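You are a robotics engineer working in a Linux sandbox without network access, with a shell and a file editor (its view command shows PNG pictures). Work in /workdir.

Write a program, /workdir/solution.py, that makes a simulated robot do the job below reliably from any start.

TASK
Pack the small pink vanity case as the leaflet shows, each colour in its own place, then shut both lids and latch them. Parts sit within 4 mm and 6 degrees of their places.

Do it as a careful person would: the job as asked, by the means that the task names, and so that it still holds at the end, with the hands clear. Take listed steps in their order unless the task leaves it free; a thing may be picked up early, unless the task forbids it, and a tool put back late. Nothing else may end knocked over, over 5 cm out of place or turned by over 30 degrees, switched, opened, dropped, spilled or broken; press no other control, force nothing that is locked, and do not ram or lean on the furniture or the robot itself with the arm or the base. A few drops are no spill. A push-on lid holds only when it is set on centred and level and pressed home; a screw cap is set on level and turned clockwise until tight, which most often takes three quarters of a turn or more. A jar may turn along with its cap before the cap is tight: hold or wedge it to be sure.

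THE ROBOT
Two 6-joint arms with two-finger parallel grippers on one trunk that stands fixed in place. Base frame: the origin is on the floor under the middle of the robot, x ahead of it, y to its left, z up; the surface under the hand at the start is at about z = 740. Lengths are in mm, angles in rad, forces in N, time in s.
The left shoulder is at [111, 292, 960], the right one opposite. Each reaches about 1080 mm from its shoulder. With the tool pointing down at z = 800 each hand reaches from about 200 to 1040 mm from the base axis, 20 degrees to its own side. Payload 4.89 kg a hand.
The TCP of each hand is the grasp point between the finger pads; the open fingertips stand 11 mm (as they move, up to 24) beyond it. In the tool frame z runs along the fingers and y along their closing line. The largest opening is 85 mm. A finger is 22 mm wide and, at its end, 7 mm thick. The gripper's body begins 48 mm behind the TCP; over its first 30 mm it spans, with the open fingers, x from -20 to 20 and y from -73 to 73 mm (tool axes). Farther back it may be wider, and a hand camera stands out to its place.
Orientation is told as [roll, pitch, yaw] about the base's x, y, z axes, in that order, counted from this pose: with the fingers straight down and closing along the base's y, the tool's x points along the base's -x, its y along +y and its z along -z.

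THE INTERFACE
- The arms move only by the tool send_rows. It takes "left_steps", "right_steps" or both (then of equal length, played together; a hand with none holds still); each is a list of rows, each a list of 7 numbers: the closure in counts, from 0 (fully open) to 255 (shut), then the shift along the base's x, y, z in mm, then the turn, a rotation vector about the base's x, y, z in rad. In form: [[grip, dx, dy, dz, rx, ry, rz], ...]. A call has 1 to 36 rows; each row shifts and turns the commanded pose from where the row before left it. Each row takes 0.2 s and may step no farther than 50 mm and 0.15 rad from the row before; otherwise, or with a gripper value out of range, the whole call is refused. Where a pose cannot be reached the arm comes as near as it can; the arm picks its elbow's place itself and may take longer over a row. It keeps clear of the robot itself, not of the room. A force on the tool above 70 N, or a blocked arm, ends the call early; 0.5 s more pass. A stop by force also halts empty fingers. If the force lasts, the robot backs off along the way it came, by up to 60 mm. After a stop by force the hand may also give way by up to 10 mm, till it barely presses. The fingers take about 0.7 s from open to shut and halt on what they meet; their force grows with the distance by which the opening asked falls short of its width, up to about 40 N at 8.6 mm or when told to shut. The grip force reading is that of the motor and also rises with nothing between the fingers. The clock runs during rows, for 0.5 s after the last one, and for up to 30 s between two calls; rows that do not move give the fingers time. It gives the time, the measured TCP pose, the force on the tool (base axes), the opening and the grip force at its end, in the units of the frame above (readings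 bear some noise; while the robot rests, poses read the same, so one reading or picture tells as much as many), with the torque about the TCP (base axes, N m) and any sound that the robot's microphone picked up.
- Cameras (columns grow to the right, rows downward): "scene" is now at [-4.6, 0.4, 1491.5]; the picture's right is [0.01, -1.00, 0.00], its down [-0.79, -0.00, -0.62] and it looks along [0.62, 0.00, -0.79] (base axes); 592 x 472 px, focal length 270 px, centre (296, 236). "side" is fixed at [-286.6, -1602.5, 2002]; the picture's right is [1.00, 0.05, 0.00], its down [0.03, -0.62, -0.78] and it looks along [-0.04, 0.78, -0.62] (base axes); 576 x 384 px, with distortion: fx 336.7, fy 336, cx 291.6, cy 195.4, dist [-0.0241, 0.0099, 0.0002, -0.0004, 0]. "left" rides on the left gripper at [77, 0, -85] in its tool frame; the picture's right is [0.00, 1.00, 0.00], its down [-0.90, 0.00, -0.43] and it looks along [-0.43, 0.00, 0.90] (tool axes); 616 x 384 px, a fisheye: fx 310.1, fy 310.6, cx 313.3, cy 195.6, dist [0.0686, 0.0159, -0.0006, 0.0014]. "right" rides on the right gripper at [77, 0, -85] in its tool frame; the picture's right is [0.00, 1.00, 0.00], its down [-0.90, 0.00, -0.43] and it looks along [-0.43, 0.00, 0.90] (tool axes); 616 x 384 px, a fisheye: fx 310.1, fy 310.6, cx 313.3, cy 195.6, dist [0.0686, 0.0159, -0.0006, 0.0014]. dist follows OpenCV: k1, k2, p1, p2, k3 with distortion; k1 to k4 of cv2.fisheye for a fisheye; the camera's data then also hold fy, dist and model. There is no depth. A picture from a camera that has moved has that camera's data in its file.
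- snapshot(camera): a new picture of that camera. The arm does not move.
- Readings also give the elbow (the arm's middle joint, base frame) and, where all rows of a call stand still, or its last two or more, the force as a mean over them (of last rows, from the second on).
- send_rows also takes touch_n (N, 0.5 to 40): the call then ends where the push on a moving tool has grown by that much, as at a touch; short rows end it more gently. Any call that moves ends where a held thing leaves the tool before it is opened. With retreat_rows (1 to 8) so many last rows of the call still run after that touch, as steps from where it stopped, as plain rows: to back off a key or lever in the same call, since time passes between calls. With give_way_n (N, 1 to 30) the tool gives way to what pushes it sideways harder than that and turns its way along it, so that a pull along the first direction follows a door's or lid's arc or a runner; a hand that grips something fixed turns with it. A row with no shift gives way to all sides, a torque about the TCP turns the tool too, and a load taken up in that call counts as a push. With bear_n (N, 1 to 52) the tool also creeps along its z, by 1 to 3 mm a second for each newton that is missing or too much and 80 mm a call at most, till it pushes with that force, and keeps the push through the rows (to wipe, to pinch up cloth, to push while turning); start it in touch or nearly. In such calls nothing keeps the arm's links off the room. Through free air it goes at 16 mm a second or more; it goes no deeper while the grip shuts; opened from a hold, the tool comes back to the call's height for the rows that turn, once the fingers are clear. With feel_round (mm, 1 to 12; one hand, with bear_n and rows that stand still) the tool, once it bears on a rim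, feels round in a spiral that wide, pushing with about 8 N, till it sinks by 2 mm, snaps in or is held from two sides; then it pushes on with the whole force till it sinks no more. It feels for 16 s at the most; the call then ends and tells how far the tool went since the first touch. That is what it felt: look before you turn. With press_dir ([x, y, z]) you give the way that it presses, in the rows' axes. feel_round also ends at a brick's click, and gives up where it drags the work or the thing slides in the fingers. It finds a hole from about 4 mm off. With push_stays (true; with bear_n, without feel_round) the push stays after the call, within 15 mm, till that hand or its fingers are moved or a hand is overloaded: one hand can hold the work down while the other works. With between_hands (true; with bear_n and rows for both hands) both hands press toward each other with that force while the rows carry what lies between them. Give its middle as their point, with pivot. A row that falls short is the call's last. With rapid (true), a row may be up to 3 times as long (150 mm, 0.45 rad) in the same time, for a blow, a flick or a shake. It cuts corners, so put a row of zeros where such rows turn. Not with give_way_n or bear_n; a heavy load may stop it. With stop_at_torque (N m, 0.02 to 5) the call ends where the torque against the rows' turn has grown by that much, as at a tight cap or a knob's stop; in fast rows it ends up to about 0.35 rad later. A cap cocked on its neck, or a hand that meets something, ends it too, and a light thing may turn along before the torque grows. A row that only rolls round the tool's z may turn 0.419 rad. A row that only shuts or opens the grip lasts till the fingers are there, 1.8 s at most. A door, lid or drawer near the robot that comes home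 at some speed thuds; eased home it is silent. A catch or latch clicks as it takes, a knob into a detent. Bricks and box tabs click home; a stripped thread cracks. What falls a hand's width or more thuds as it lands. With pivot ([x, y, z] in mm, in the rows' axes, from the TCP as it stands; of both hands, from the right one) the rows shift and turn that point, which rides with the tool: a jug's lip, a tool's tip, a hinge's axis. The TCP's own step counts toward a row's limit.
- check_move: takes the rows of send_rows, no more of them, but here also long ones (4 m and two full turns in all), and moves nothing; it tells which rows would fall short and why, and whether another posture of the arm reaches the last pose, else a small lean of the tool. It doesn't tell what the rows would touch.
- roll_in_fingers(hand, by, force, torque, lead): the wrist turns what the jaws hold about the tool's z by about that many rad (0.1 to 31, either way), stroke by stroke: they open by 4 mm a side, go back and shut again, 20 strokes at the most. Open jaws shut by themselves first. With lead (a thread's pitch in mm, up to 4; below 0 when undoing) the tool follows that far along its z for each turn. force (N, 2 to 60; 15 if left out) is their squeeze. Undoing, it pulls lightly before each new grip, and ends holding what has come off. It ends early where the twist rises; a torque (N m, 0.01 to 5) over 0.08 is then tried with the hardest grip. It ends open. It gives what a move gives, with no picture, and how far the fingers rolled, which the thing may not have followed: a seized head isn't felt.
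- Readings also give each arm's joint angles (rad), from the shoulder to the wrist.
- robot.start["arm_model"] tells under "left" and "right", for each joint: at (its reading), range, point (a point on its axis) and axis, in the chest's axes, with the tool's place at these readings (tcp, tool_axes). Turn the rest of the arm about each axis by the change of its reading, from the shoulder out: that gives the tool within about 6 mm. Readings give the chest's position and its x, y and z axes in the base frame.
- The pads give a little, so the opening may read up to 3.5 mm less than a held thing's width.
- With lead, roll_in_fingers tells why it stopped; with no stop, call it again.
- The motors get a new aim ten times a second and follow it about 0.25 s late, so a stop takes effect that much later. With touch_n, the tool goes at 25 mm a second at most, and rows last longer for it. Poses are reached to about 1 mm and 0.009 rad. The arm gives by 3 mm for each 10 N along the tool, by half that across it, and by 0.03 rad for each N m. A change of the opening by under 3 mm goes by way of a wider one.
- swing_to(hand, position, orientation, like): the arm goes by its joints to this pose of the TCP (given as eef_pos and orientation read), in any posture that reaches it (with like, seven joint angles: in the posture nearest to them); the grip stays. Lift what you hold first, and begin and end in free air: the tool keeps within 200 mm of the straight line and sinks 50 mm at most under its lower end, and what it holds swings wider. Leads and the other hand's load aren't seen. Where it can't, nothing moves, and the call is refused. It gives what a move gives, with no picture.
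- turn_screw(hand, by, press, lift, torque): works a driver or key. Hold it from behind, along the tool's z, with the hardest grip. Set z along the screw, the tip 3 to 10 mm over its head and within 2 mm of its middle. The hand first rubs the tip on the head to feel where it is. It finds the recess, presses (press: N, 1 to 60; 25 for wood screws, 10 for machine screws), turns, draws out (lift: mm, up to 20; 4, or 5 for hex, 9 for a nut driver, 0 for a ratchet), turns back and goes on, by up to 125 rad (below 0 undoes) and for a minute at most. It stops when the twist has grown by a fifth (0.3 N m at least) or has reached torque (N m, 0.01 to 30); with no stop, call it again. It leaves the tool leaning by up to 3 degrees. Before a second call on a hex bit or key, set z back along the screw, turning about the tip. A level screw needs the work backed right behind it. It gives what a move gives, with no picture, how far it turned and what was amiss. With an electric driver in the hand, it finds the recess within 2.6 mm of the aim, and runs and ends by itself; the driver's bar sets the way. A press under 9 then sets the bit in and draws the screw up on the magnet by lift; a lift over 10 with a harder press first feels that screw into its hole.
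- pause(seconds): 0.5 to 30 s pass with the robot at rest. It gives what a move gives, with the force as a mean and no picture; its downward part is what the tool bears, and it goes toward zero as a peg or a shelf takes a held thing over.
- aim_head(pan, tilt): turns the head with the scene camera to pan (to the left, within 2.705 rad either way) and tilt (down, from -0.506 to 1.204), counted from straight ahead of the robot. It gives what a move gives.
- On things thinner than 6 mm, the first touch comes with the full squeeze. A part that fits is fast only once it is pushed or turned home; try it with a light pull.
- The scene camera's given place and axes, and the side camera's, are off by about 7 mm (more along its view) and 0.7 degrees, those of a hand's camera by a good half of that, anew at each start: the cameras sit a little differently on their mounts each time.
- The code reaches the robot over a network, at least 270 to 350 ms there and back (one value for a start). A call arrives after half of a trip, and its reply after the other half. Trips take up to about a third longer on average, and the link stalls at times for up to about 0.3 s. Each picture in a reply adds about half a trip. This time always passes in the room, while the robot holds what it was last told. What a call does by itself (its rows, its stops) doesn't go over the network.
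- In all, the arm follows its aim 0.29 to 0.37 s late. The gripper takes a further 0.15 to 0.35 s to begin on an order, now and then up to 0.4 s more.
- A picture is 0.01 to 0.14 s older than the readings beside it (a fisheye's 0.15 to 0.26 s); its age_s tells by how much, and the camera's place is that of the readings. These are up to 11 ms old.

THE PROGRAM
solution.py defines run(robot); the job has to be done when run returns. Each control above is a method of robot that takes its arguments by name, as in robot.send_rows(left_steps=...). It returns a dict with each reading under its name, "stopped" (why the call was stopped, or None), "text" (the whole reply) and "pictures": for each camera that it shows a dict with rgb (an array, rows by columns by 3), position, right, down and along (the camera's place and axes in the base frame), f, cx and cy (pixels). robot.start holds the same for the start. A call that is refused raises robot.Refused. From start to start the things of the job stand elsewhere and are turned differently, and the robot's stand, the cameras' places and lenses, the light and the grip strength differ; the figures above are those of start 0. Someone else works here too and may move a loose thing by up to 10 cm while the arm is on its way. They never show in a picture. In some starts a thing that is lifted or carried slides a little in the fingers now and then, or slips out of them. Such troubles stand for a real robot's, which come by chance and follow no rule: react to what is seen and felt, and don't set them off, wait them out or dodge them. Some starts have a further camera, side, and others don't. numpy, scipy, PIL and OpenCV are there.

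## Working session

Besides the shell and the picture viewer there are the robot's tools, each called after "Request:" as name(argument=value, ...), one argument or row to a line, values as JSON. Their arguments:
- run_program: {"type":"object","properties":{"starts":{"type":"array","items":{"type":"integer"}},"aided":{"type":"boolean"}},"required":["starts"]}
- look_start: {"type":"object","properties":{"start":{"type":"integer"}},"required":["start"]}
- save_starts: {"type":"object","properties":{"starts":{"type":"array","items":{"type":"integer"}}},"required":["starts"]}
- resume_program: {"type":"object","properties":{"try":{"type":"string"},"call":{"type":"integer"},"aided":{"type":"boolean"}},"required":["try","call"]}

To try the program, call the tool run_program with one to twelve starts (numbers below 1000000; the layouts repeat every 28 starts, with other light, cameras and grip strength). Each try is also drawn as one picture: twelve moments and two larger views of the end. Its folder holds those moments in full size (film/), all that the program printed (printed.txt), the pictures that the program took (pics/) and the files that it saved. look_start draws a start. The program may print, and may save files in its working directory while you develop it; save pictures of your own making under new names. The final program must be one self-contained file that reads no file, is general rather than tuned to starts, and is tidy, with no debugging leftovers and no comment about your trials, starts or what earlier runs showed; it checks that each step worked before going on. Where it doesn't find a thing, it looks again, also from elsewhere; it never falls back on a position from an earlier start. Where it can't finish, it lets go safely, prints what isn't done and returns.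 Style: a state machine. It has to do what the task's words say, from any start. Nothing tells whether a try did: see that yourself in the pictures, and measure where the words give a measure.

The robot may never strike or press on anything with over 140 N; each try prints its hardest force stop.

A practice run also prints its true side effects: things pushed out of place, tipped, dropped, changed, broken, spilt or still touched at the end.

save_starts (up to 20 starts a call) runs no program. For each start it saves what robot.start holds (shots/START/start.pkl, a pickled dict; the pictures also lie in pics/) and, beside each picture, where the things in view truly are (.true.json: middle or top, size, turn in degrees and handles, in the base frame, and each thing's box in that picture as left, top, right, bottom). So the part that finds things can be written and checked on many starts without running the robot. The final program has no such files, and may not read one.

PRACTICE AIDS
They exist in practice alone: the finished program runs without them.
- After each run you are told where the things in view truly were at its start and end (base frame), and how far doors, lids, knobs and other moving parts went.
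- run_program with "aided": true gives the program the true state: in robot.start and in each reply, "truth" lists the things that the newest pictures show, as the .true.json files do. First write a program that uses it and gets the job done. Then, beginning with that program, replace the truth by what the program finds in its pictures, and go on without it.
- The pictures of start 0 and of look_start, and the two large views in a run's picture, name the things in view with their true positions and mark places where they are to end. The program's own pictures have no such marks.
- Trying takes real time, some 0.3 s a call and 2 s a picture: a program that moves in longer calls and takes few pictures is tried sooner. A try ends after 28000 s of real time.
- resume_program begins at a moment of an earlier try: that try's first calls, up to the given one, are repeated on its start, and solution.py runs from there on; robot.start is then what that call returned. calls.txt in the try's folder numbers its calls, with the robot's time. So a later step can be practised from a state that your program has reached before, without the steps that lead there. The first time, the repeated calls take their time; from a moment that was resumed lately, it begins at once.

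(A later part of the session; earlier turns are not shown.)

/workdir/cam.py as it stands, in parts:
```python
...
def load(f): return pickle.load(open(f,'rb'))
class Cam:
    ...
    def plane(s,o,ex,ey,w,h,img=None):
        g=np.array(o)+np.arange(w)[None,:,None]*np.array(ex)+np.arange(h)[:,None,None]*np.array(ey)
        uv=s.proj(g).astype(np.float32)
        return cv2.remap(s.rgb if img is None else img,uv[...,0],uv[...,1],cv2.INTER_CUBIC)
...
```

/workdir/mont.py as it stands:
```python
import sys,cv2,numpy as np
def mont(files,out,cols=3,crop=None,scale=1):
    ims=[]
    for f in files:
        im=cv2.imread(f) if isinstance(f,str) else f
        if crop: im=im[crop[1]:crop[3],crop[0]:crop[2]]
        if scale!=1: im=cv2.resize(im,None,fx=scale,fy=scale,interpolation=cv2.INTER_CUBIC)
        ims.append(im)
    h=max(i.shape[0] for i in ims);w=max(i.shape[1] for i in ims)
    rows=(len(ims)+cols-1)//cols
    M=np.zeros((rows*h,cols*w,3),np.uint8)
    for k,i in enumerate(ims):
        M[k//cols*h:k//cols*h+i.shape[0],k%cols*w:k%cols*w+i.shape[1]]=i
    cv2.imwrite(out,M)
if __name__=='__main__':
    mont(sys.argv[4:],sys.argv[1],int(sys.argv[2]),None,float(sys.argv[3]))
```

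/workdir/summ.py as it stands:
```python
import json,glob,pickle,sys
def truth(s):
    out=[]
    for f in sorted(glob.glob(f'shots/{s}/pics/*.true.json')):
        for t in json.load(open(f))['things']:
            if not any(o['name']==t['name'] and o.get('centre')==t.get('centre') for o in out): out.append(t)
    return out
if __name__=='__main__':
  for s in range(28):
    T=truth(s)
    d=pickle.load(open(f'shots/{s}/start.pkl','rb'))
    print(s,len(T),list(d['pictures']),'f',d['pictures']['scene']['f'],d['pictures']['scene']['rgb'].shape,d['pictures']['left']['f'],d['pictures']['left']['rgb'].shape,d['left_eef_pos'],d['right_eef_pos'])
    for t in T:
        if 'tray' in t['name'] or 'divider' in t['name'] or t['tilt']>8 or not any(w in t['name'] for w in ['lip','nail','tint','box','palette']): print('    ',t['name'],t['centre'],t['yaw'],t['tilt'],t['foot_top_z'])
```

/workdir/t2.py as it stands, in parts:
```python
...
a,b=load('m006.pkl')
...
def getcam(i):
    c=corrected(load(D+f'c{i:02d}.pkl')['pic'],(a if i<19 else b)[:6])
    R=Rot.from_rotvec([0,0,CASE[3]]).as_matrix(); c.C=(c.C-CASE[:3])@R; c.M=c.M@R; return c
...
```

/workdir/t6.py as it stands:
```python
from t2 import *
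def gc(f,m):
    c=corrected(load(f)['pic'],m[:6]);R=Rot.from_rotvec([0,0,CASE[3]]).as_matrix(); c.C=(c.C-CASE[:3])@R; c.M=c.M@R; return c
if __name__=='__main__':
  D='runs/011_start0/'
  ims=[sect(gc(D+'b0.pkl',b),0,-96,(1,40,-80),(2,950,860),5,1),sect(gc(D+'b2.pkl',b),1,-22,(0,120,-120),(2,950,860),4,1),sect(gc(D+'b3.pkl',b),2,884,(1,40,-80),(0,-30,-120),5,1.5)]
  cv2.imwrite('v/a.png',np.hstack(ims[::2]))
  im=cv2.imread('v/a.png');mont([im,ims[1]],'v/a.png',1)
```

View /workdir/start0/pics/000_scene.png

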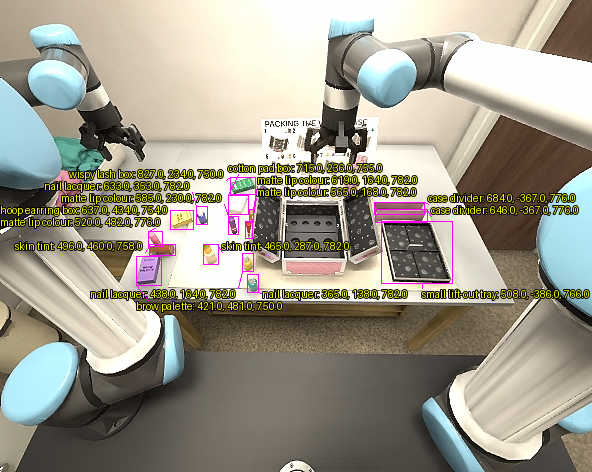

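```bash
cd /workdir; python summ.py | head -150; python -c "
import json
print(json.dumps(json.load(open('shots/0/pics/000_scene.true.json')),indent=0)[:2500])"
```

```text
0 16 ['scene', 'right', 'left', 'side'] f 269.9 (472, 592, 3) 310.1 (384, 616, 3) [622.2, 499.0, 1035.1] [554.6, -82.7, 1079.0]
     case divider [646.0, -367.0, 776.0] -90.0 2 [746.0, 806.0]
     case divider [684.0, -367.0, 776.0] -90.0 2 [746.0, 806.0]
     skin tint [496.0, 460.0, 758.0] 179.0 90 [735.0, 782.0]
     small lift-out tray [508.0, -386.0, 766.0] 89.0 0 [746.0, 786.0]
1 16 ['scene', 'right', 'left', 'side'] f 298.6 (472, 592, 3) 310.1 (384, 616, 3) [470.6, 472.3, 1027.7] [560.4, -12.5, 1010.6]
     case divider [596.0, -367.0, 776.0] -90.0 2 [746.0, 806.0]
     case divider [634.0, -367.0, 776.0] -90.0 2 [746.0, 806.0]
     matte lip colour [699.0, 346.0, 751.0] 91.0 90 [738.0, 764.0]
     small lift-out tray [413.0, -456.0, 766.0] -13.0 0 [746.0, 786.0]
2 16 ['scene', 'right', 'left', 'side'] f 283.7 (472, 592, 3) 310.1 (384, 616, 3) [575.1, 418.4, 1051.3] [551.6, -99.7, 1084.8]
     case divider [696.0, -417.0, 776.0] -90.0 2 [746.0, 806.0]
     case divider [734.0, -417.0, 776.0] -90.0 2 [746.0, 806.0]
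     small lift-out tray [521.0, -458.0, 766.0] -180.0 0 [746.0, 786.0]
3 16 ['scene', 'right', 'left', 'side'] f 234.7 (472, 592, 3) 310.1 (384, 616, 3) [482.9, 391.3, 1100.8] [554.0, -85.2, 1082.2]
     case divider [696.0, -367.0, 776.0] -90.0 2 [746.0, 806.0]
     case divider [734.0, -367.0, 776.0] -90.0 2 [746.0, 806.0]
     small lift-out tray [542.0, -448.0, 766.0] 1.0 0 [746.0, 786.0]
4 16 ['scene', 'right', 'left', 'side'] f 295.1 (472, 592, 3) 310.1 (384, 616, 3) [570.0, 528.8, 1084.3] [555.7, -74.0, 1031.3]
     case divider [546.0, -367.0, 776.0] -90.0 2 [746.0, 806.0]
     case divider [584.0, -367.0, 776.0] -90.0 2 [746.0, 806.0]
     small lift-out tray [381.0, -334.0, 766.0] -177.0 0 [746.0, 786.0]
5 16 ['scene', 'right', 'left', 'side'] f 306.2 (472, 592, 3) 310.1 (384, 616, 3) [578.7, 306.3, 1091.7] [614.3, -113.1, 1069.3]
     case divider [646.0, -467.0, 776.0] -90.0 2 [746.0, 806.0]
     case divider [684.0, -467.0, 776.0] -90.0 2 [746.0, 806.0]
     matte lip colour [694.0, 354.0, 751.0] -1.0 90 [736.0, 766.0]
     small lift-out tray [488.0, -467.0, 766.0] -90.0 0 [746.0, 786.0]
6 16 ['scene', 'right', 'left', 'side'] f 270.5 (472, 592, 3) 310.1 (384, 616, 3) [591.7, 518.0, 1037.1] [558.6, -46.4, 1028.5]
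     case divider [746.0, -317.0, 776.0] -90.0 2 [746.0, 806.0]
     case divider [784.0, -317.0, 776.0] -90.0 2 [746.0, 806.0]
     small lift-out tray [636.0, -363.0, 766.0] -180.0 0 [746.0, 786.0]
7 16 ['scene', 'right', 'left', 'side'] f 298.8 (472, 592, 3) 310.1 (384, 616, 3) [578.9, 516.4, 1050.0] [558.7, -47.7, 1058.7]
     case divider [596.0, -417.0, 776.0] -90.0 2 [746.0, 806.0]
     case divider [634.0, -417.0, 776.0] -90.0 2 [746.0, 806.0]
     small lift-out tray [394.0, -436.0, 766.0] -13.0 0 [746.0, 786.0]
8 16 ['scene', 'right', 'left', 'side'] f 224.0 (472, 592, 3) 310.1 (384, 616, 3) [556.5, 578.8, 1031.6] [560.0, 26.0, 1025.4]
     case divider [696.0, -367.0, 776.0] -90.0 2 [746.0, 806.0]
     case divider [734.0, -367.0, 776.0] -90.0 2 [746.0, 806.0]
     small lift-out tray [493.0, -348.0, 766.0] -8.0 0 [746.0, 786.0]
9 16 ['scene', 'right', 'left', 'side'] f 271.0 (472, 592, 3) 310.1 (384, 616, 3) [416.6, 490.9, 1040.0] [560.5, 3.7, 1017.9]
     case divider [596.0, -317.0, 776.0] -90.0 2 [746.0, 806.0]
     case divider [634.0, -317.0, 776.0] -90.0 2 [746.0, 806.0]
     skin tint [716.0, 361.0, 758.0] 84.0 90 [733.0, 783.0]
     small lift-out tray [417.0, -275.0, 766.0] 81.0 0 [746.0, 786.0]
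10 16 ['scene', 'right', 'left', 'side'] f 261.7 (472, 592, 3) 310.1 (384, 616, 3) [535.8, 409.3, 1083.7] [639.7, -177.6, 1074.9]
     case divider [696.0, -417.0, 776.0] -90.0 2 [746.0, 806.0]
     case divider [734.0, -417.0, 776.0] -90.0 2 [746.0, 806.0]
     matte lip colour [440.0, 391.0, 751.0] 180.0 90 [736.0, 766.0]
     small lift-out tray [565.0, -436.0, 766.0] -179.0 0 [746.0, 786.0]
11 16 ['scene', 'right', 'left', 'side'] f 249.8 (472, 592, 3) 310.1 (384, 616, 3) [455.8, 400.7, 1020.2] [559.3, -38.1, 1008.2]
     case divider [696.0, -367.0, 776.0] -90.0 2 [746.0, 806.0]
     case divider [734.0, -367.0, 776.0] -90.0 2 [746.0, 806.0]
     nail lacquer [587.0, 467.0, 754.0] -1.0 90 [736.0, 772.0]
     small lift-out tray [538.0, -367.0, 766.0] -90.0 0 [746.0, 786.0]
12 16 ['scene', 'right', 'left', 'side'] f 259.1 (472, 592, 3) 310.1 (384, 616, 3) [512.4, 429.2, 1092.2] [559.5, -30.2, 1086.8]
     case divider [646.0, -317.0, 776.0] -90.0 2 [746.0, 806.0]
     case divider [684.0, -317.0, 776.0] -90.0 2 [746.0, 806.0]
     small lift-out tray [479.0, -348.0, 766.0] 179.0 0 [746.0, 786.0]
13 16 ['scene', 'right', 'left', 'side'] f 238.3 (472, 592, 3) 310.1 (384, 616, 3) [660.9, 426.4, 1019.0] [557.4, -60.7, 1082.6]
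     case divider [596.0, -417.0, 776.0] -90.0 2 [746.0, 806.0]
     case divider [634.0, -417.0, 776.0] -90.0 2 [746.0, 806.0]
     matte lip colour [542.0, 396.0, 751.0] 6.0 90 [736.0, 767.0]
     small lift-out tray [440.0, -472.0, 766.0] -72.0 0 [746.0, 786.0]
14 16 ['scene', 'right', 'left', 'side'] f 236.8 (472, 592, 3) 310.1 (384, 616, 3) [590.3, 390.6, 1064.3] [543.4, -137.7, 1050.9]
     case divider [596.0, -467.0, 776.0] -90.0 2 [746.0, 806.0]
     case divider [634.0, -467.0, 776.0] -90.0 2 [746.0, 806.0]
     skin tint [475.0, 370.0, 757.0] -3.0 90 [735.0, 779.0]
     small lift-out tray [421.0, -457.0, 766.0] 13.0 0 [746.0, 786.0]
15 16 ['scene', 'right', 'left', 'side'] f 251.0 (472, 592, 3) 310.1 (384, 616, 3) [439.6, 455.3, 1105.0] [598.5, -91.5, 1061.9]
     case divider [646.0, -367.0, 776.0] -90.0 2 [746.0, 806.0]
     case divider [684.0, -367.0, 776.0] -90.0 2 [746.0, 806.0]
     nail lacquer [462.0, 519.0, 754.0] 35.0 90 [736.0, 772.0]
     skin tint [516.0, 449.0, 757.0] 170.0 90 [735.0, 779.0]
     small lift-out tray [488.0, -367.0, 766.0] -90.0 0 [746.0, 786.0]
16 16 ['scene', 'right', 'left', 'side'] f 225.9 (472, 592, 3) 310.1 (384, 616, 3) [511.5, 432.2, 1007.4] [559.6, -29.2, 1092.9]
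     case divider [596.0, -317.0, 776.0] -90.0 2 [746.0, 806.0]
     case divider [634.0, -317.0, 776.0] -90.0 2 [746.0, 806.0]
     small lift-out tray [430.0, -381.0, 766.0] 7.0 0 [746.0, 786.0]
17 16 ['scene', 'right', 'left', 'side'] f 246.5 (472, 592, 3) 310.1 (384, 616, 3) [447.9, 452.5, 1040.4] [606.9, -56.5, 1028.5]
     case divider [546.0, -367.0, 776.0] -90.0 2 [746.0, 806.0]
     case divider [584.0, -367.0, 776.0] -90.0 2 [746.0, 806.0]
     matte lip colour [309.0, 447.0, 751.0] 174.0 90 [736.0, 766.0]
     matte lip colour [646.0, 224.0, 751.0] -90.0 90 [736.0, 766.0]
     small lift-out tray [395.0, -404.0, 766.0] -98.0 0 [746.0, 786.0]
18 16 ['scene', 'right', 'left', 'side'] f 231.0 (472, 592, 3) 310.1 (384, 616, 3) [520.9, 473.4, 1090.9] [551.0, -103.6, 1035.7]
     case divider [696.0, -367.0, 776.0] -90.0 2 [746.0, 806.0]
     case divider [734.0, -367.0, 776.0] -90.0 2 [746.0, 806.0]
     small lift-out tray [513.0, -391.0, 766.0] 23.0 0 [746.0, 786.0]
19 16 ['scene', 'right', 'left', 'side'] f 226.3 (472, 592, 3) 310.1 (384, 616, 3) [518.2, 419.6, 1089.9] [549.8, -109.2, 1067.6]
     case divider [596.0, -417.0, 776.0] -90.0 2 [746.0, 806.0]
     case divider [634.0, -417.0, 776.0] -90.0 2 [746.0, 806.0]
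     matte lip colour [336.0, 399.0, 751.0] 180.0 90 [736.0, 766.0]
     nail lacquer [719.0, 298.0, 754.0] -82.0 90 [736.0, 772.0]
     small lift-out tray [432.0, -508.0, 766.0] 86.0 0 [746.0, 786.0]
20 16 ['scene', 'right', 'left', 'side'] f 222.5 (472, 592, 3) 310.1 (384, 616, 3) [592.1, 445.5, 1013.7] [551.8, -98.4, 1057.0]
     case divider [746.0, -367.0, 776.0] -90.0 2 [746.0, 806.0]
     case divider [784.0, -367.0, 776.0] -90.0 2 [746.0, 806.0]
     small lift-out tray [593.0, -413.0, 766.0] -7.0 0 [746.0, 786.0]
21 16 ['scene', 'right', 'left', 'side'] f 295.6 (472, 592, 3) 310.1 (384, 616, 3) [507.2, 383.1, 1062.0] [539.4, -152.8, 1092.3]
     case divider [646.0, -467.0, 776.0] -90.0 2 [746.0, 806.0]
     case divider [684.0, -467.0, 776.0] -90.0 2 [746.0, 806.0]
     small lift-out tray [516.0, -450.0, 766.0] -176.0 0 [746.0, 786.0]
22 16 ['scene', 'right', 'left', 'side'] f 276.8 (472, 592, 3) 310.1 (384, 616, 3) [445.4, 468.9, 1024.6] [560.3, -18.4, 1042.9]
     case divider [696.0, -267.0, 776.0] -90.0 2 [746.0, 806.0]
     case divider [734.0, -267.0, 776.0] -90.0 2 [746.0, 806.0]
     small lift-out tray [541.0, -316.0, 766.0] 162.0 0 [746.0, 786.0]
23 16 ['scene', 'right', 'left', 'side'] f 220.7 (472, 592, 3) 310.1 (384, 616, 3) [475.4, 429.1, 1005.8] [474.3, 17.7, 1109.6]
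     case divider [546.0, -367.0, 776.0] -90.0 2 [746.0, 806.0]
     case divider [584.0, -367.0, 776.0] -90.0 2 [746.0, 806.0]
     small lift-out tray [381.0, -446.0, 766.0] -76.0 0 [746.0, 786.0]
24 16 ['scene', 'right', 'left', 'side'] f 273.0 (472, 592, 3) 310.1 (384, 616, 3) [610.0, 365.3, 1095.2] [552.6, -93.7, 1054.1]
     case divider [746.0, -367.0, 776.0] -90.0 2 [746.0, 806.0]
     case divider [784.0, -367.0, 776.0] -90.0 2 [746.0, 806.0]
     skin tint [553.0, 475.0, 758.0] -13.0 90 [736.0, 780.0]
     small lift-out tray [582.0, -454.0, 766.0] -92.0 0 [746.0, 786.0]
25 16 ['scene', 'right', 'left', 'side'] f 237.3 (472, 592, 3) 310.1 (384, 616, 3) [378.6, 520.7, 1065.7] [470.0, 62.5, 1062.2]
     case divider [596.0, -267.0, 776.0] -90.0 2 [746.0, 806.0]
     case divider [634.0, -267.0, 776.0] -90.0 2 [746.0, 806.0]
     small lift-out tray [434.0, -360.0, 766.0] 117.0 0 [746.0, 786.0]
26 16 ['scene', 'right', 'left', 'side'] f 267.6 (472, 592, 3) 310.1 (384, 616, 3) [512.9, 501.7, 1063.0] [616.2, -41.8, 1011.5]
     case divider [596.0, -367.0, 776.0] -90.0 2 [746.0, 806.0]
     case divider [634.0, -367.0, 776.0] -90.0 2 [746.0, 806.0]
     small lift-out tray [451.0, -408.0, 766.0] -178.0 0 [746.0, 786.0]
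27 16 ['scene', 'right', 'left', 'side'] f 261.2 (472, 592, 3) 310.1 (384, 616, 3) [549.7, 451.7, 1026.2] [554.5, -83.5, 1053.1]
     case divider [596.0, -367.0, 776.0] -90.0 2 [746.0, 806.0]
     case divider [634.0, -367.0, 776.0] -90.0 2 [746.0, 806.0]
     small lift-out tray [427.0, -434.0, 766.0] -63.0 0 [746.0, 786.0]
{
"time_s": 0.0,
"things": [
{
"name": "case divider",
"centre": [
646.0,
-367.0,
776.0
],
"size": [
178.0,
3.0,
60.0
],
"yaw": -90.0,
"tilt": 2,
"foot_top_z": [
746.0,
806.0
],
"box": [
375,
209,
427,
222
]
},
{
"name": "case divider",
"centre": [
684.0,
-367.0,
776.0
],
"size": [
178.0,
3.0,
60.0
],
"yaw": -90.0,
"tilt": 2,
"foot_top_z": [
746.0,
806.0
],
"box": [
374,
202,
424,
214
]
},
{
"name": "matte lip colour",
"centre": [
565.0,
168.0,
782.0
],
"size": [
22.0,
22.0,
72.0
],
"yaw": -179.0,
"tilt": 0,
"foot_top_z": [
746.0,
818.0
],
"box": [
245,
221,
252,
238
]
},
{
"name": "matte lip colour",
"centre": [
520.0,
482.0,
776.0
],
"size": [
22.0,
22.0,
72.0
],
"yaw": 51.0,
"tilt": 0,
"foot_top_z": [
740.0,
812.0
],
"box": [
148,
231,
162,
246
]
},
{
"name": "matte lip colour",
"centre": [
585.0,
230.0,
782.0
],
"size": [
22.0,
22.0,
72.0
],
"yaw": -17.0,
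"tilt": 0,
"foot_top_z": [
746.0,
818.0
],
"box": [
228,
216,
238,
234
]
},
{
"name": "matte lip colour",
"centre": [
619.0,
164.0,
782.0
],
"size": [
22.0,
22.0,
72.0
],
"yaw": 158.0,
"tilt": 0,
"foot_top_z": [
746.0,
818.0
],
"box": [
249,
209,
253,
222
]
},
{
"name": "nail lacquer",
"centre": [
365.0,
138.0,
782.0
],
"size": [
29.0,
29.0,
72.0
],
"yaw": 94.0,
"tilt": 0,
"foot_top_z": [
746.0,
818.0
],
"box": [
247,
274,
258,
292
]
},
{
"name": "nail lacquer",
"centre": [
438.0,
164.0,
782.0
],
"size": [
29.0,
29.0,
72.0
],
"yaw": -16.0,
"tilt": 0,
"foot_top_z": [
746.0,
818.0
],
"box": [
242,
253,
253,
271
]
},
{
"name": "nail lacquer",
"centre": [
633.0,
353.0,
782.0
],
"size": [
29.0,
29.0,
72.0
],
"yaw": -172.0,
"tilt": 0,
"foot_top_z": [
746.0,
818.0
],
"box": [
196,
206,
207,
224
]
},
{
"name": "skin tint",
"centre": [
465.0,
287.0,
782.0
],
"size": [
36.0,
36.0,
73.0
],
"yaw": -5.0,
"tilt": 0,
"foot_top_z": [
746.0,
819.0
],
"box": [
203,
244,
218,
264
]
},
{
"name": "skin tint",
"centre": [
496.0,
460.0,
758.0
],
"size": [
36.0,
36.0,
73.0
],
"yaw": 179.0,
"tilt": 90,
"foot_top_z": [
735.0,
782.0
],
"box": [
149,
244,
175,
255
]
},
{
"name": "small lift-out tray",
"centre": [
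508.0,
-386.0,
766.0
],
"size": [
175.0,
234.0,
40.0
],
"yaw": 89.0,
"tilt": 0,
"foot_top_z": [
746.0,
786.0
],
"box": [
381,
221,
452,
283
]
},
{
"name": "wispy lash box",
"centre": [
827.0,
234.0,
750.0
],
"size": [
52.0,
90.0,
20.0
],
"yaw": -156.0,
"tilt": 0,
"foot_top_z": [
740.0,
760.0
],
"box": [
230,
177,
255,
194
]
},
{
"name": "cotton pad box",
"centre": [
715.0,
236.0,
755.0
],
"size": [
52.0,
90.0,
20.0
],
"
```

```bash
cd /workdir; export OMP_NUM_THREADS=1 OPENBLAS_NUM_THREADS=1; python -c "
from t2 import *
np.set_printoptions(precision=2,suppress=True)
for i in range(31):
    c=getcam(i); print(i,c.C.round(0),c.M[2],c.M[0])
mont([cv2.imread(f'runs/006_start0/c{i:02d}.png')[::-1,::-1] for i in [24,25,26,27,28,29]],'v/a.png',2)
"; ls runs/005_start0 runs/004_start0 v
```

```text
0 [ -11.  -29. 1093.] [ 0.1  -0.   -0.99] [-0.01  1.   -0.  ]
1 [  21.  -48. 1091.] [-0.    0.1  -0.99] [-1.   -0.01  0.  ]
2 [  21. -146. 1044.] [ 0.    0.44 -0.9 ] [-1.   -0.01 -0.  ]
3 [  74.  -36. 1097.] [-0.19  0.07 -0.98] [-0.34 -0.94 -0.  ]
4 [-135.  -28. 1064.] [ 0.48  0.   -0.88] [-0.01  1.    0.  ]
5 [  11.    7. 1093.] [ 0.   -0.11 -0.99] [1.   0.01 0.  ]
6 [  12.  102. 1045.] [ 0.   -0.43 -0.9 ] [1.   0.01 0.  ]
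7 [  88.   37. 1088.] [-0.24 -0.18 -0.96] [ 0.61 -0.8  -0.01]
8 [  81.  -26. 1087.] [-0.19  0.   -0.98] [0. 1. 0.]
9 [  23.  -29. 1006.] [-0.  0. -1.] [-0.01  1.    0.  ]
10 [ -2. -28. 971.] [ 0.1   0.   -0.99] [-0.  1.  0.]
11 [  -4. -339. 1059.] [ 0.11 -0.   -0.99] [-0.01  1.   -0.  ]
12 [-109. -337.  972.] [ 0.57  0.   -0.82] [-0.  1.  0.]
13 [ -67. -435.  971.] [ 0.4   0.41 -0.82] [-0.72  0.7  -0.  ]
14 [  21. -371. 1004.] [ 0.01  0.84 -0.54] [-1.   -0.   -0.01]
15 [  19. -400.  943.] [ 0.01  0.96 -0.27] [-1.    0.   -0.02]
16 [-159. -317.  951.] [ 0.65  0.67 -0.36] [-0.72  0.7  -0.01]
17 [-189. -290.  947.] [ 0.77  0.54 -0.34] [-0.57  0.82 -0.01]
18 [-232. -160. 1003.] [ 0.79  0.   -0.62] [-0.01  1.   -0.01]
19 [ -13.  -20. 1103.] [ 0.1  -0.   -0.99] [-0.  1. -0.]
20 [  18.    8. 1105.] [ 0.   -0.1  -0.99] [1.   0.01 0.  ]
21 [  14.  138. 1075.] [ 0.01 -0.49 -0.87] [1.   0.01 0.01]
22 [  75.    5. 1095.] [-0.26 -0.07 -0.96] [-0.42 -0.89  0.18]
23 [  75.    4. 1095.] [-0.26 -0.07 -0.96] [-0.42 -0.89  0.18]
24 [  20.  359. 1020.] [-0.   -0.84 -0.54] [ 1.    0.   -0.01]
25 [-199.  295.  987.] [ 0.62 -0.64 -0.45] [ 0.72  0.7  -0.01]
26 [-273.  137.  957.] [ 0.93 -0.   -0.36] [ 0.    1.   -0.01]
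27 [ -11.  343. 1095.] [ 0.1   0.   -0.99] [-0.01  1.    0.  ]
28 [-140.  343. 1056.] [ 0.48  0.   -0.88] [-0.01  1.   -0.  ]
29 [-210.  296.  909.] [ 0.78 -0.01 -0.62] [-0.    1.   -0.01]
30 [ 72. 338. 997.] [ 0.4  -0.   -0.92] [-0.  1. -0.]
runs/004_start0:
c0.pkl
c0.png
c1.pkl
c1.png
calls.txt
film
film.png
l0.pkl
l0.png
l1.pkl
l1.png
pics
printed.txt
s0.pkl
s0.png
s1.pkl
s1.png
solution.py

runs/005_start0:
calls.txt
film
film.png
l0.pkl
l0.png
l1.pkl
l1.png
l2.pkl
l2.png
l3.pkl
l3.png
l4.pkl
l4.png
l5.pkl
l5.png
l6.pkl
l6.png
l7.pkl
l7.png
l8.pkl
l8.png
pics
printed.txt
solution.py

v:
a.png
b.png
```

View /workdir/v/a.png

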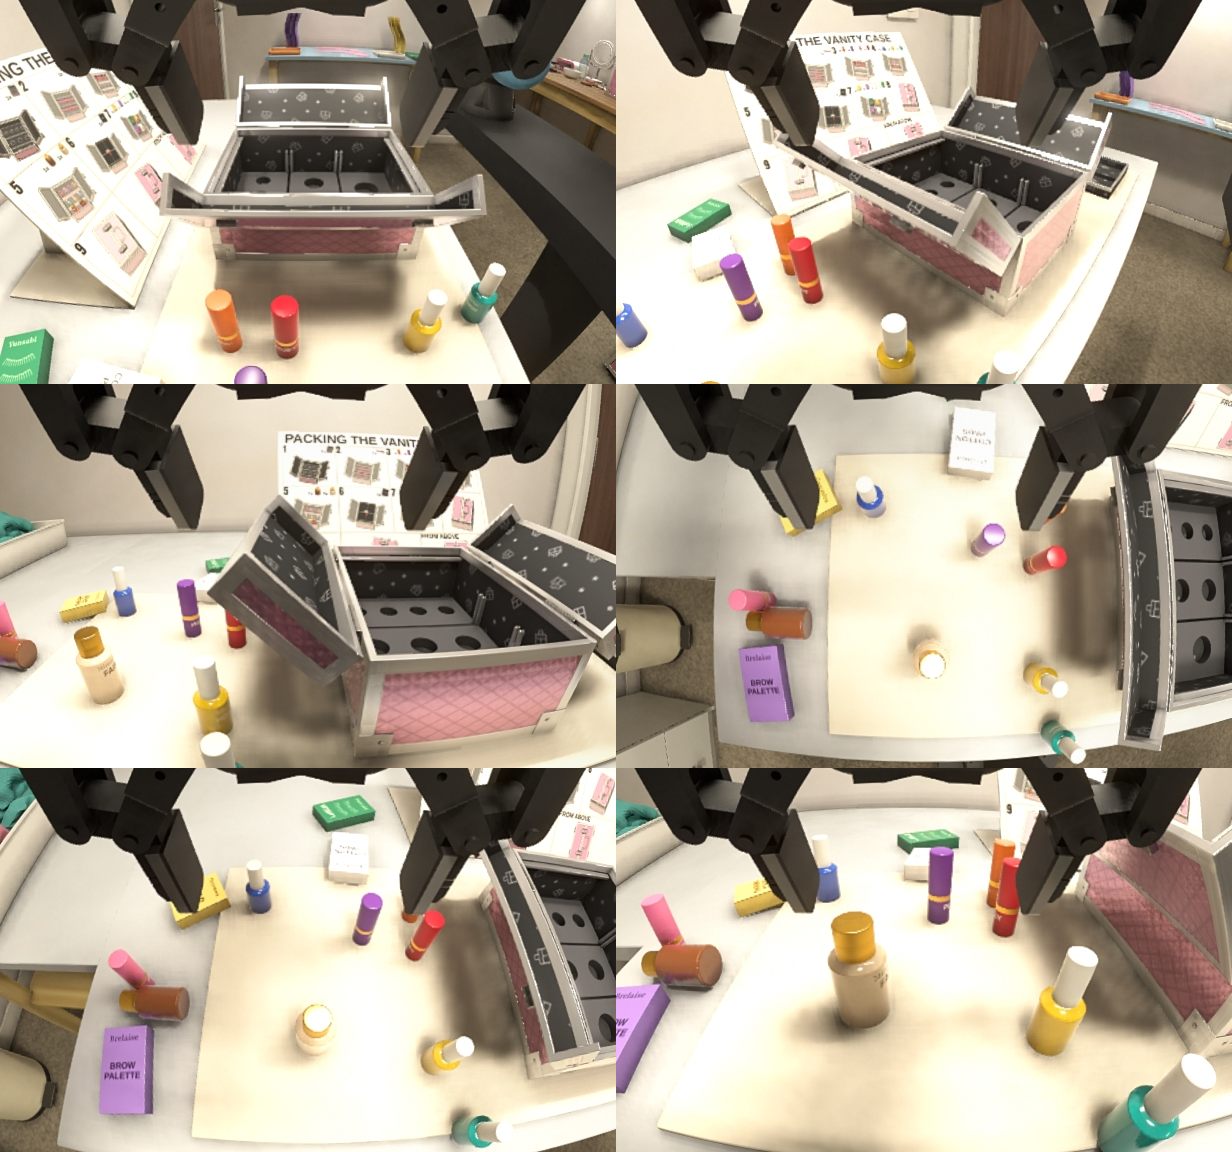

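```bash
cd /workdir; export OMP_NUM_THREADS=1 OPENBLAS_NUM_THREADS=1; cat runs/005_start0/solution.py | tail -30; python -c "
from mont import *
mont([cv2.imread(f'runs/005_start0/l{i}.png')[::-1,::-1] for i in range(9)],'v/a.png',3)
"
```

```text
        p0,Rr=frm or s.pose(h)
        if R is None: R=Rr
        if grip is not None: s.grip[h]=grip
        d=np.array(p,float)-p0; w=Rot.from_matrix(R@Rr.T).as_rotvec()
        n=max(1,math.ceil(np.linalg.norm(d)/step),math.ceil(np.linalg.norm(w)/astep))
        return [[s.grip[h],*(d/n),*(w/n)] for _ in range(n)]
    def go(s,h,p,R=None,step=40,astep=0.12,grip=None,**k):
        rows=s.rows(h,p,R,step,astep,grip)
        for i in range(0,len(rows),36):
            r=s.send(h,rows[i:i+36],**k)
            if r['stopped']: break
        return r
    def snap(s,c,name):
        r=s.r.snapshot(camera=c); p=r['pictures'][c]
        pickle.dump({'pic':p,'truth':r.get('truth'),'pose':{h:s.pose(h) for h in('left','right')}},open(name+'.pkl','wb'))
        cv2.imwrite(name+'.png',p['rgb'][:,:,::-1]); return p
CAMP=np.array([77.,0,-85]); CAMA=math.atan2(0.4318,0.902)
def campose(C,look,yaw=0):
    """tool pose with the camera at C, tilted `look` rad forward from straight down, facing yaw"""
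    R=ori(0,-(look-CAMA),yaw)
    return np.array(C,float)-R@CAMP,R
def run(robot):
    b=Bot(robot)
    b.go('right',[600,-80,1120],ori(0,-0.5,0))
    k=0
    for C,look,yaw in [([730,90,1040],1.1,0),([730,-20,1040],1.1,0),([740,-130,1040],1.1,0),([745,-220,1040],1.1,0),([720,-130,990],1.05,0),([715,-50,990],1.05,0.6),([720,-90,960],0.9,0),([720,-90,960],0.9,0.5),([720,-110,960],0.9,-0.4)]:
        p,R=campose(C,look,yaw); print(p)
        b.go('right',p,R)
        robot.pause(seconds=0.5)
        b.snap('right',f'l{k}');k+=1
```

View /workdir/v/a.png

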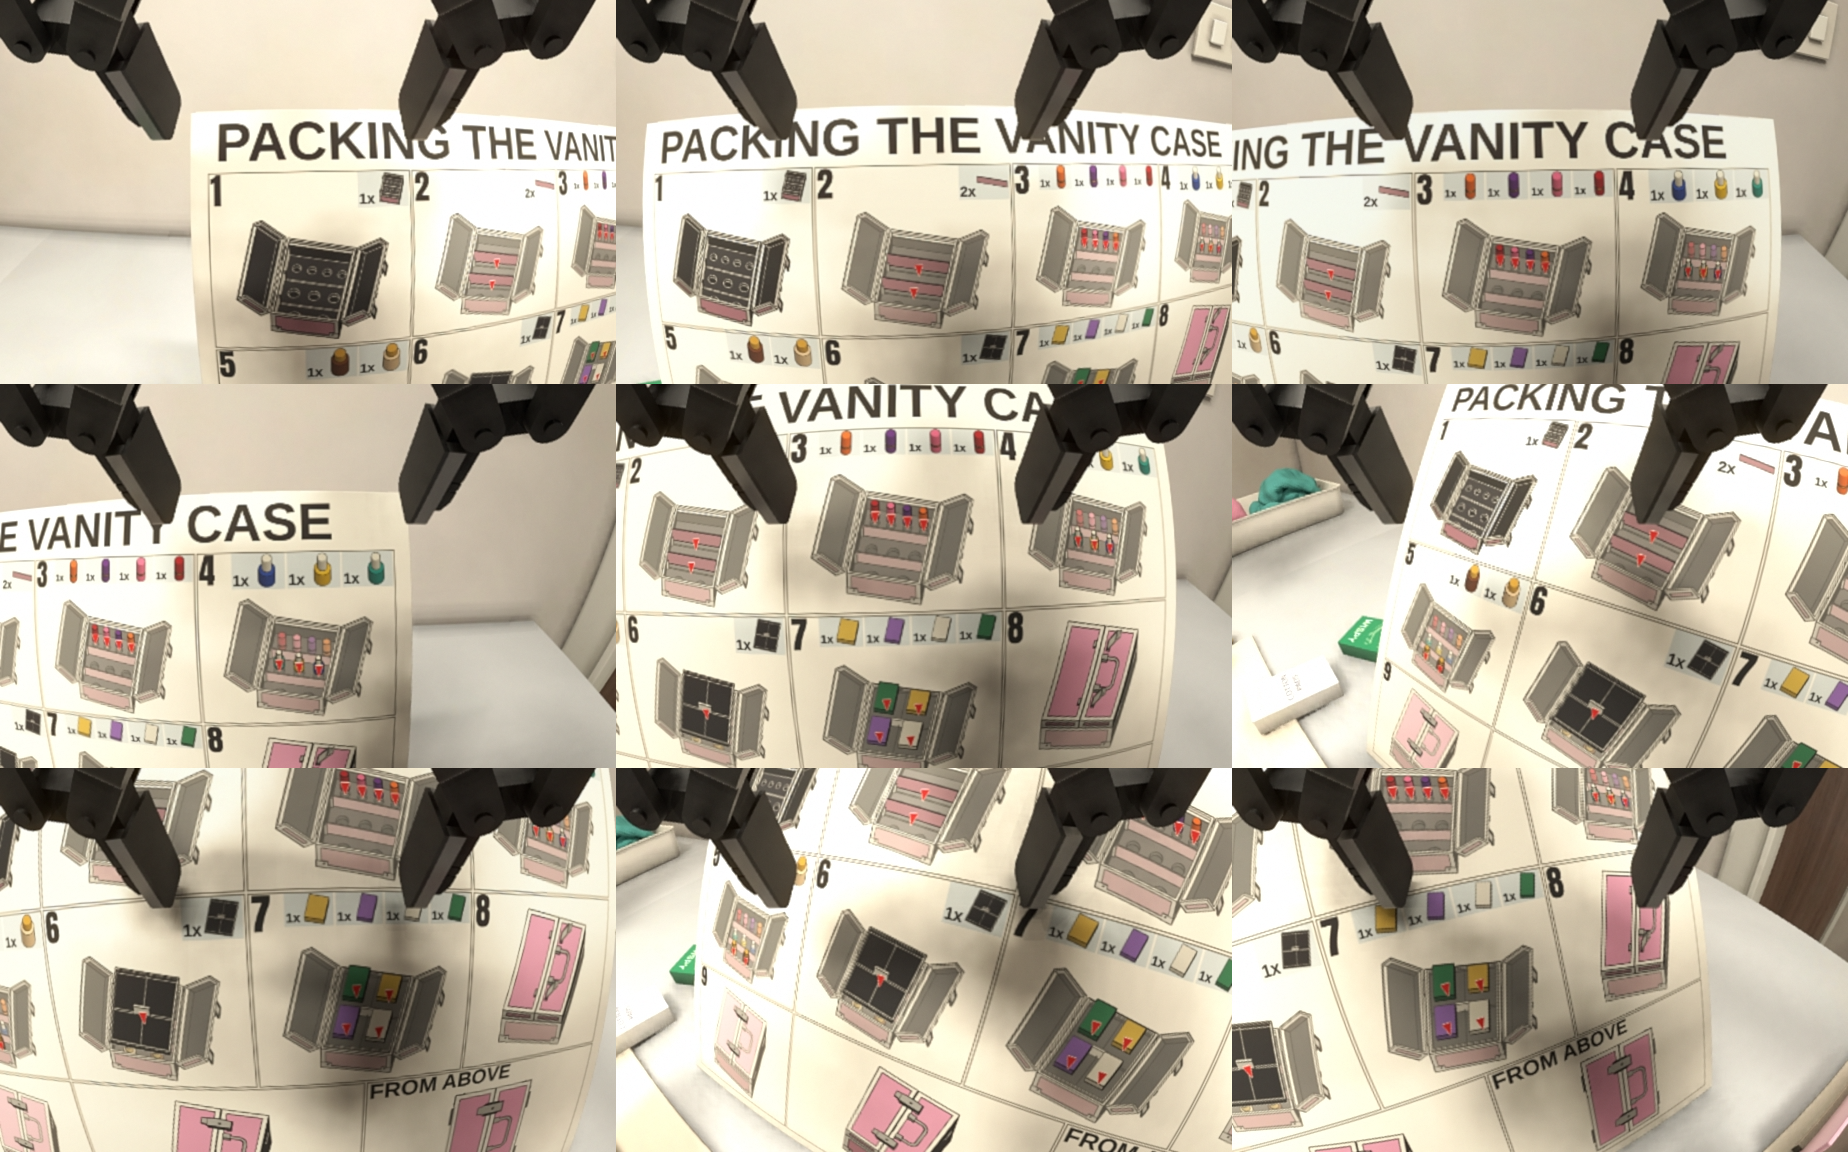

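```bash
cd /workdir; export OMP_NUM_THREADS=1 OPENBLAS_NUM_THREADS=1; cat > t7.py <<'E'
from t2 import *
A=np.array([347,189,1007.]);B=np.array([370,-232,1007.])
ex=(B-A)/np.linalg.norm(B-A); n=np.cross(ex,[0,0,1.]); ey=-np.array([0,0,1.])*np.cos(.576)+n*np.sin(.576)*np.sign(-n[0])
from t6 import gc
ims=[]
for k in (8,6,4):
    c=gc(f'runs/005_start0/l{k}.pkl',a)
    im=c.plane(A+ex*110+ey*130,ex/6,ey/6,1300,600)
    im=np.clip(im/ cv2.GaussianBlur(cv2.dilate(im,np.ones((91,91))),(0,0),40).astype(float)*240,0,255).astype(np.uint8)
    ims.append(im[:,:,::-1])
mont(ims[:2],'v/a.png',1)
E
python t7.py
```

```text
/workdir/t7.py:9: RuntimeWarning: invalid value encountered in divide
  im=np.clip(im/ cv2.GaussianBlur(cv2.dilate(im,np.ones((91,91))),(0,0),40).astype(float)*240,0,255).astype(np.uint8)
/workdir/t7.py:9: RuntimeWarning: invalid value encountered in cast
  im=np.clip(im/ cv2.GaussianBlur(cv2.dilate(im,np.ones((91,91))),(0,0),40).astype(float)*240,0,255).astype(np.uint8)
```

View /workdir/v/a.png

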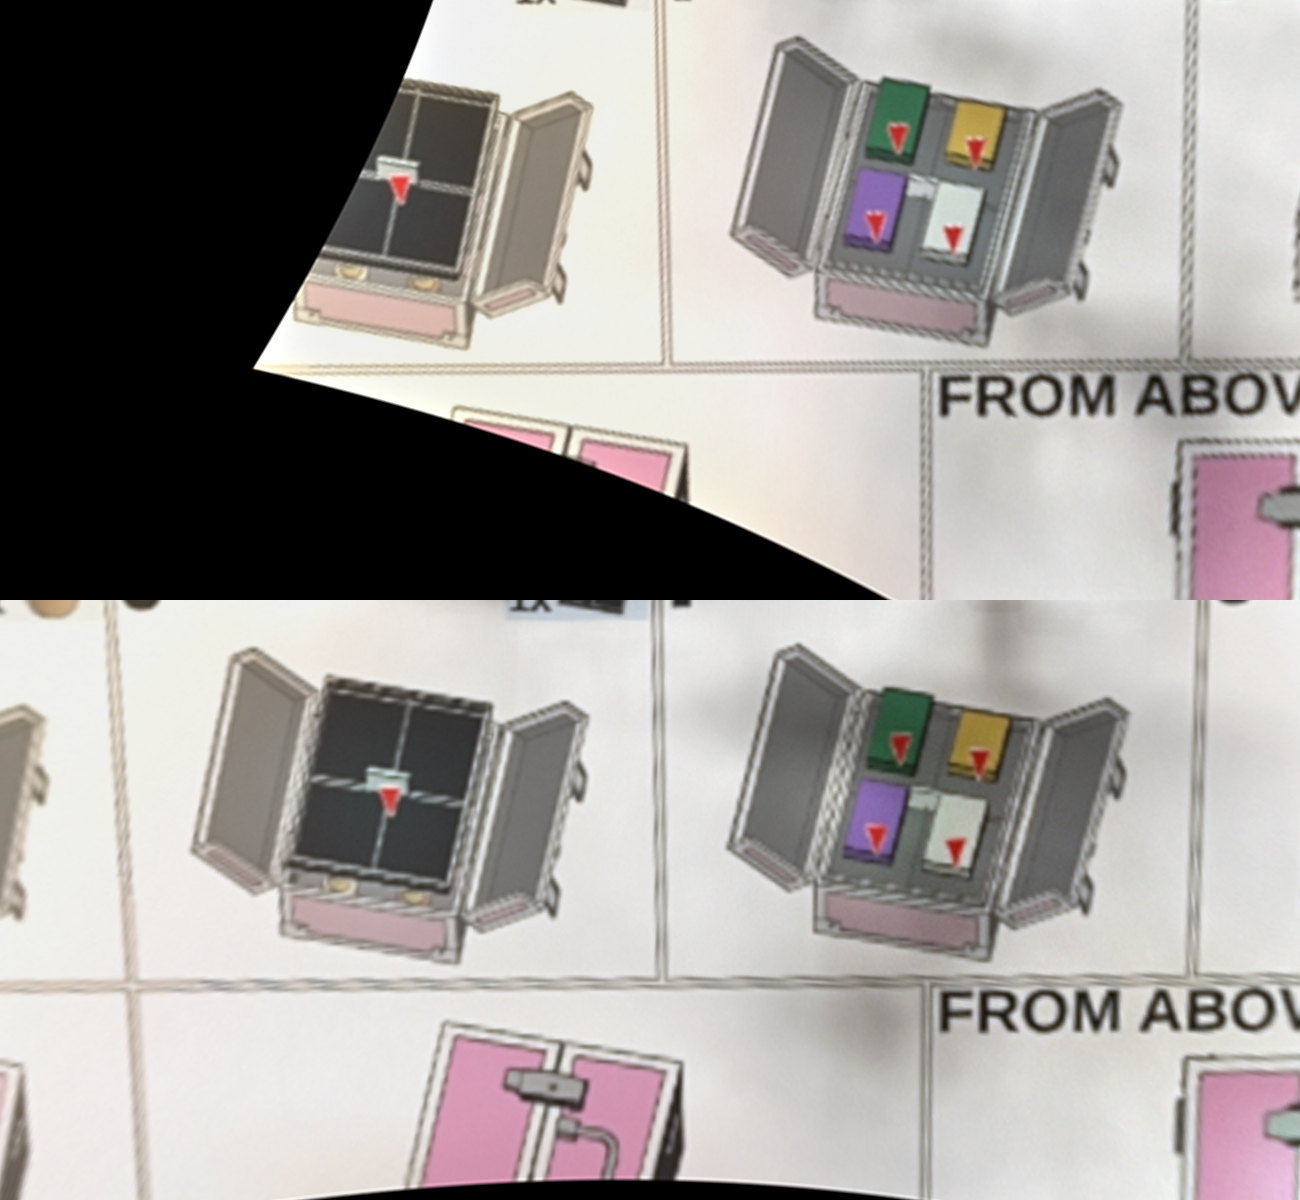

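```bash
cd /workdir; export OMP_NUM_THREADS=1 OPENBLAS_NUM_THREADS=1; cat > t7.py <<'E'
from t2 import *
from t6 import gc
from scipy.optimize import least_squares
A=np.array([347,189,1007.]);B=np.array([370,-232,1007.])
ex=(B-A)/np.linalg.norm(B-A); n=np.cross(ex,[0,0,1.]); ey=-np.array([0,0,1.])*np.cos(.576)+n*np.sin(.576)*np.sign(-n[0])
ims=[]
for k,u in ((6,135),(6,225),(7,135),(8,225)):
    c=gc(f'runs/005_start0/l{k}.pkl',a)
    im=c.plane(A+ex*u+ey*133,ex/12,ey/12,900,760)
    im=np.clip(im/ (1+cv2.GaussianBlur(cv2.dilate(im,np.ones((191,191))),(0,0),60).astype(float))*250,0,255).astype(np.uint8)
    ims.append((255*(im[:,:,::-1]/255.)**.7).astype(np.uint8))
mont(ims,'v/a.png',2)
E
python t7.py; cat start0/pics/000_right.json | head -40
```

```text
{"position": [477.5, -82.7, 1163.9], "right": [-0.0002, 1.0, 0.0002], "down": [0.9019, 0.0002, 0.4321], "along": [0.4321, 0.0002, -0.9019], "f": 310.1, "cx": 313.3, "cy": 195.6, "fy": 310.6, "dist": [0.0686, 0.0159, -0.0006, 0.0014], "model": "fisheye", "age_s": 0.183}
```

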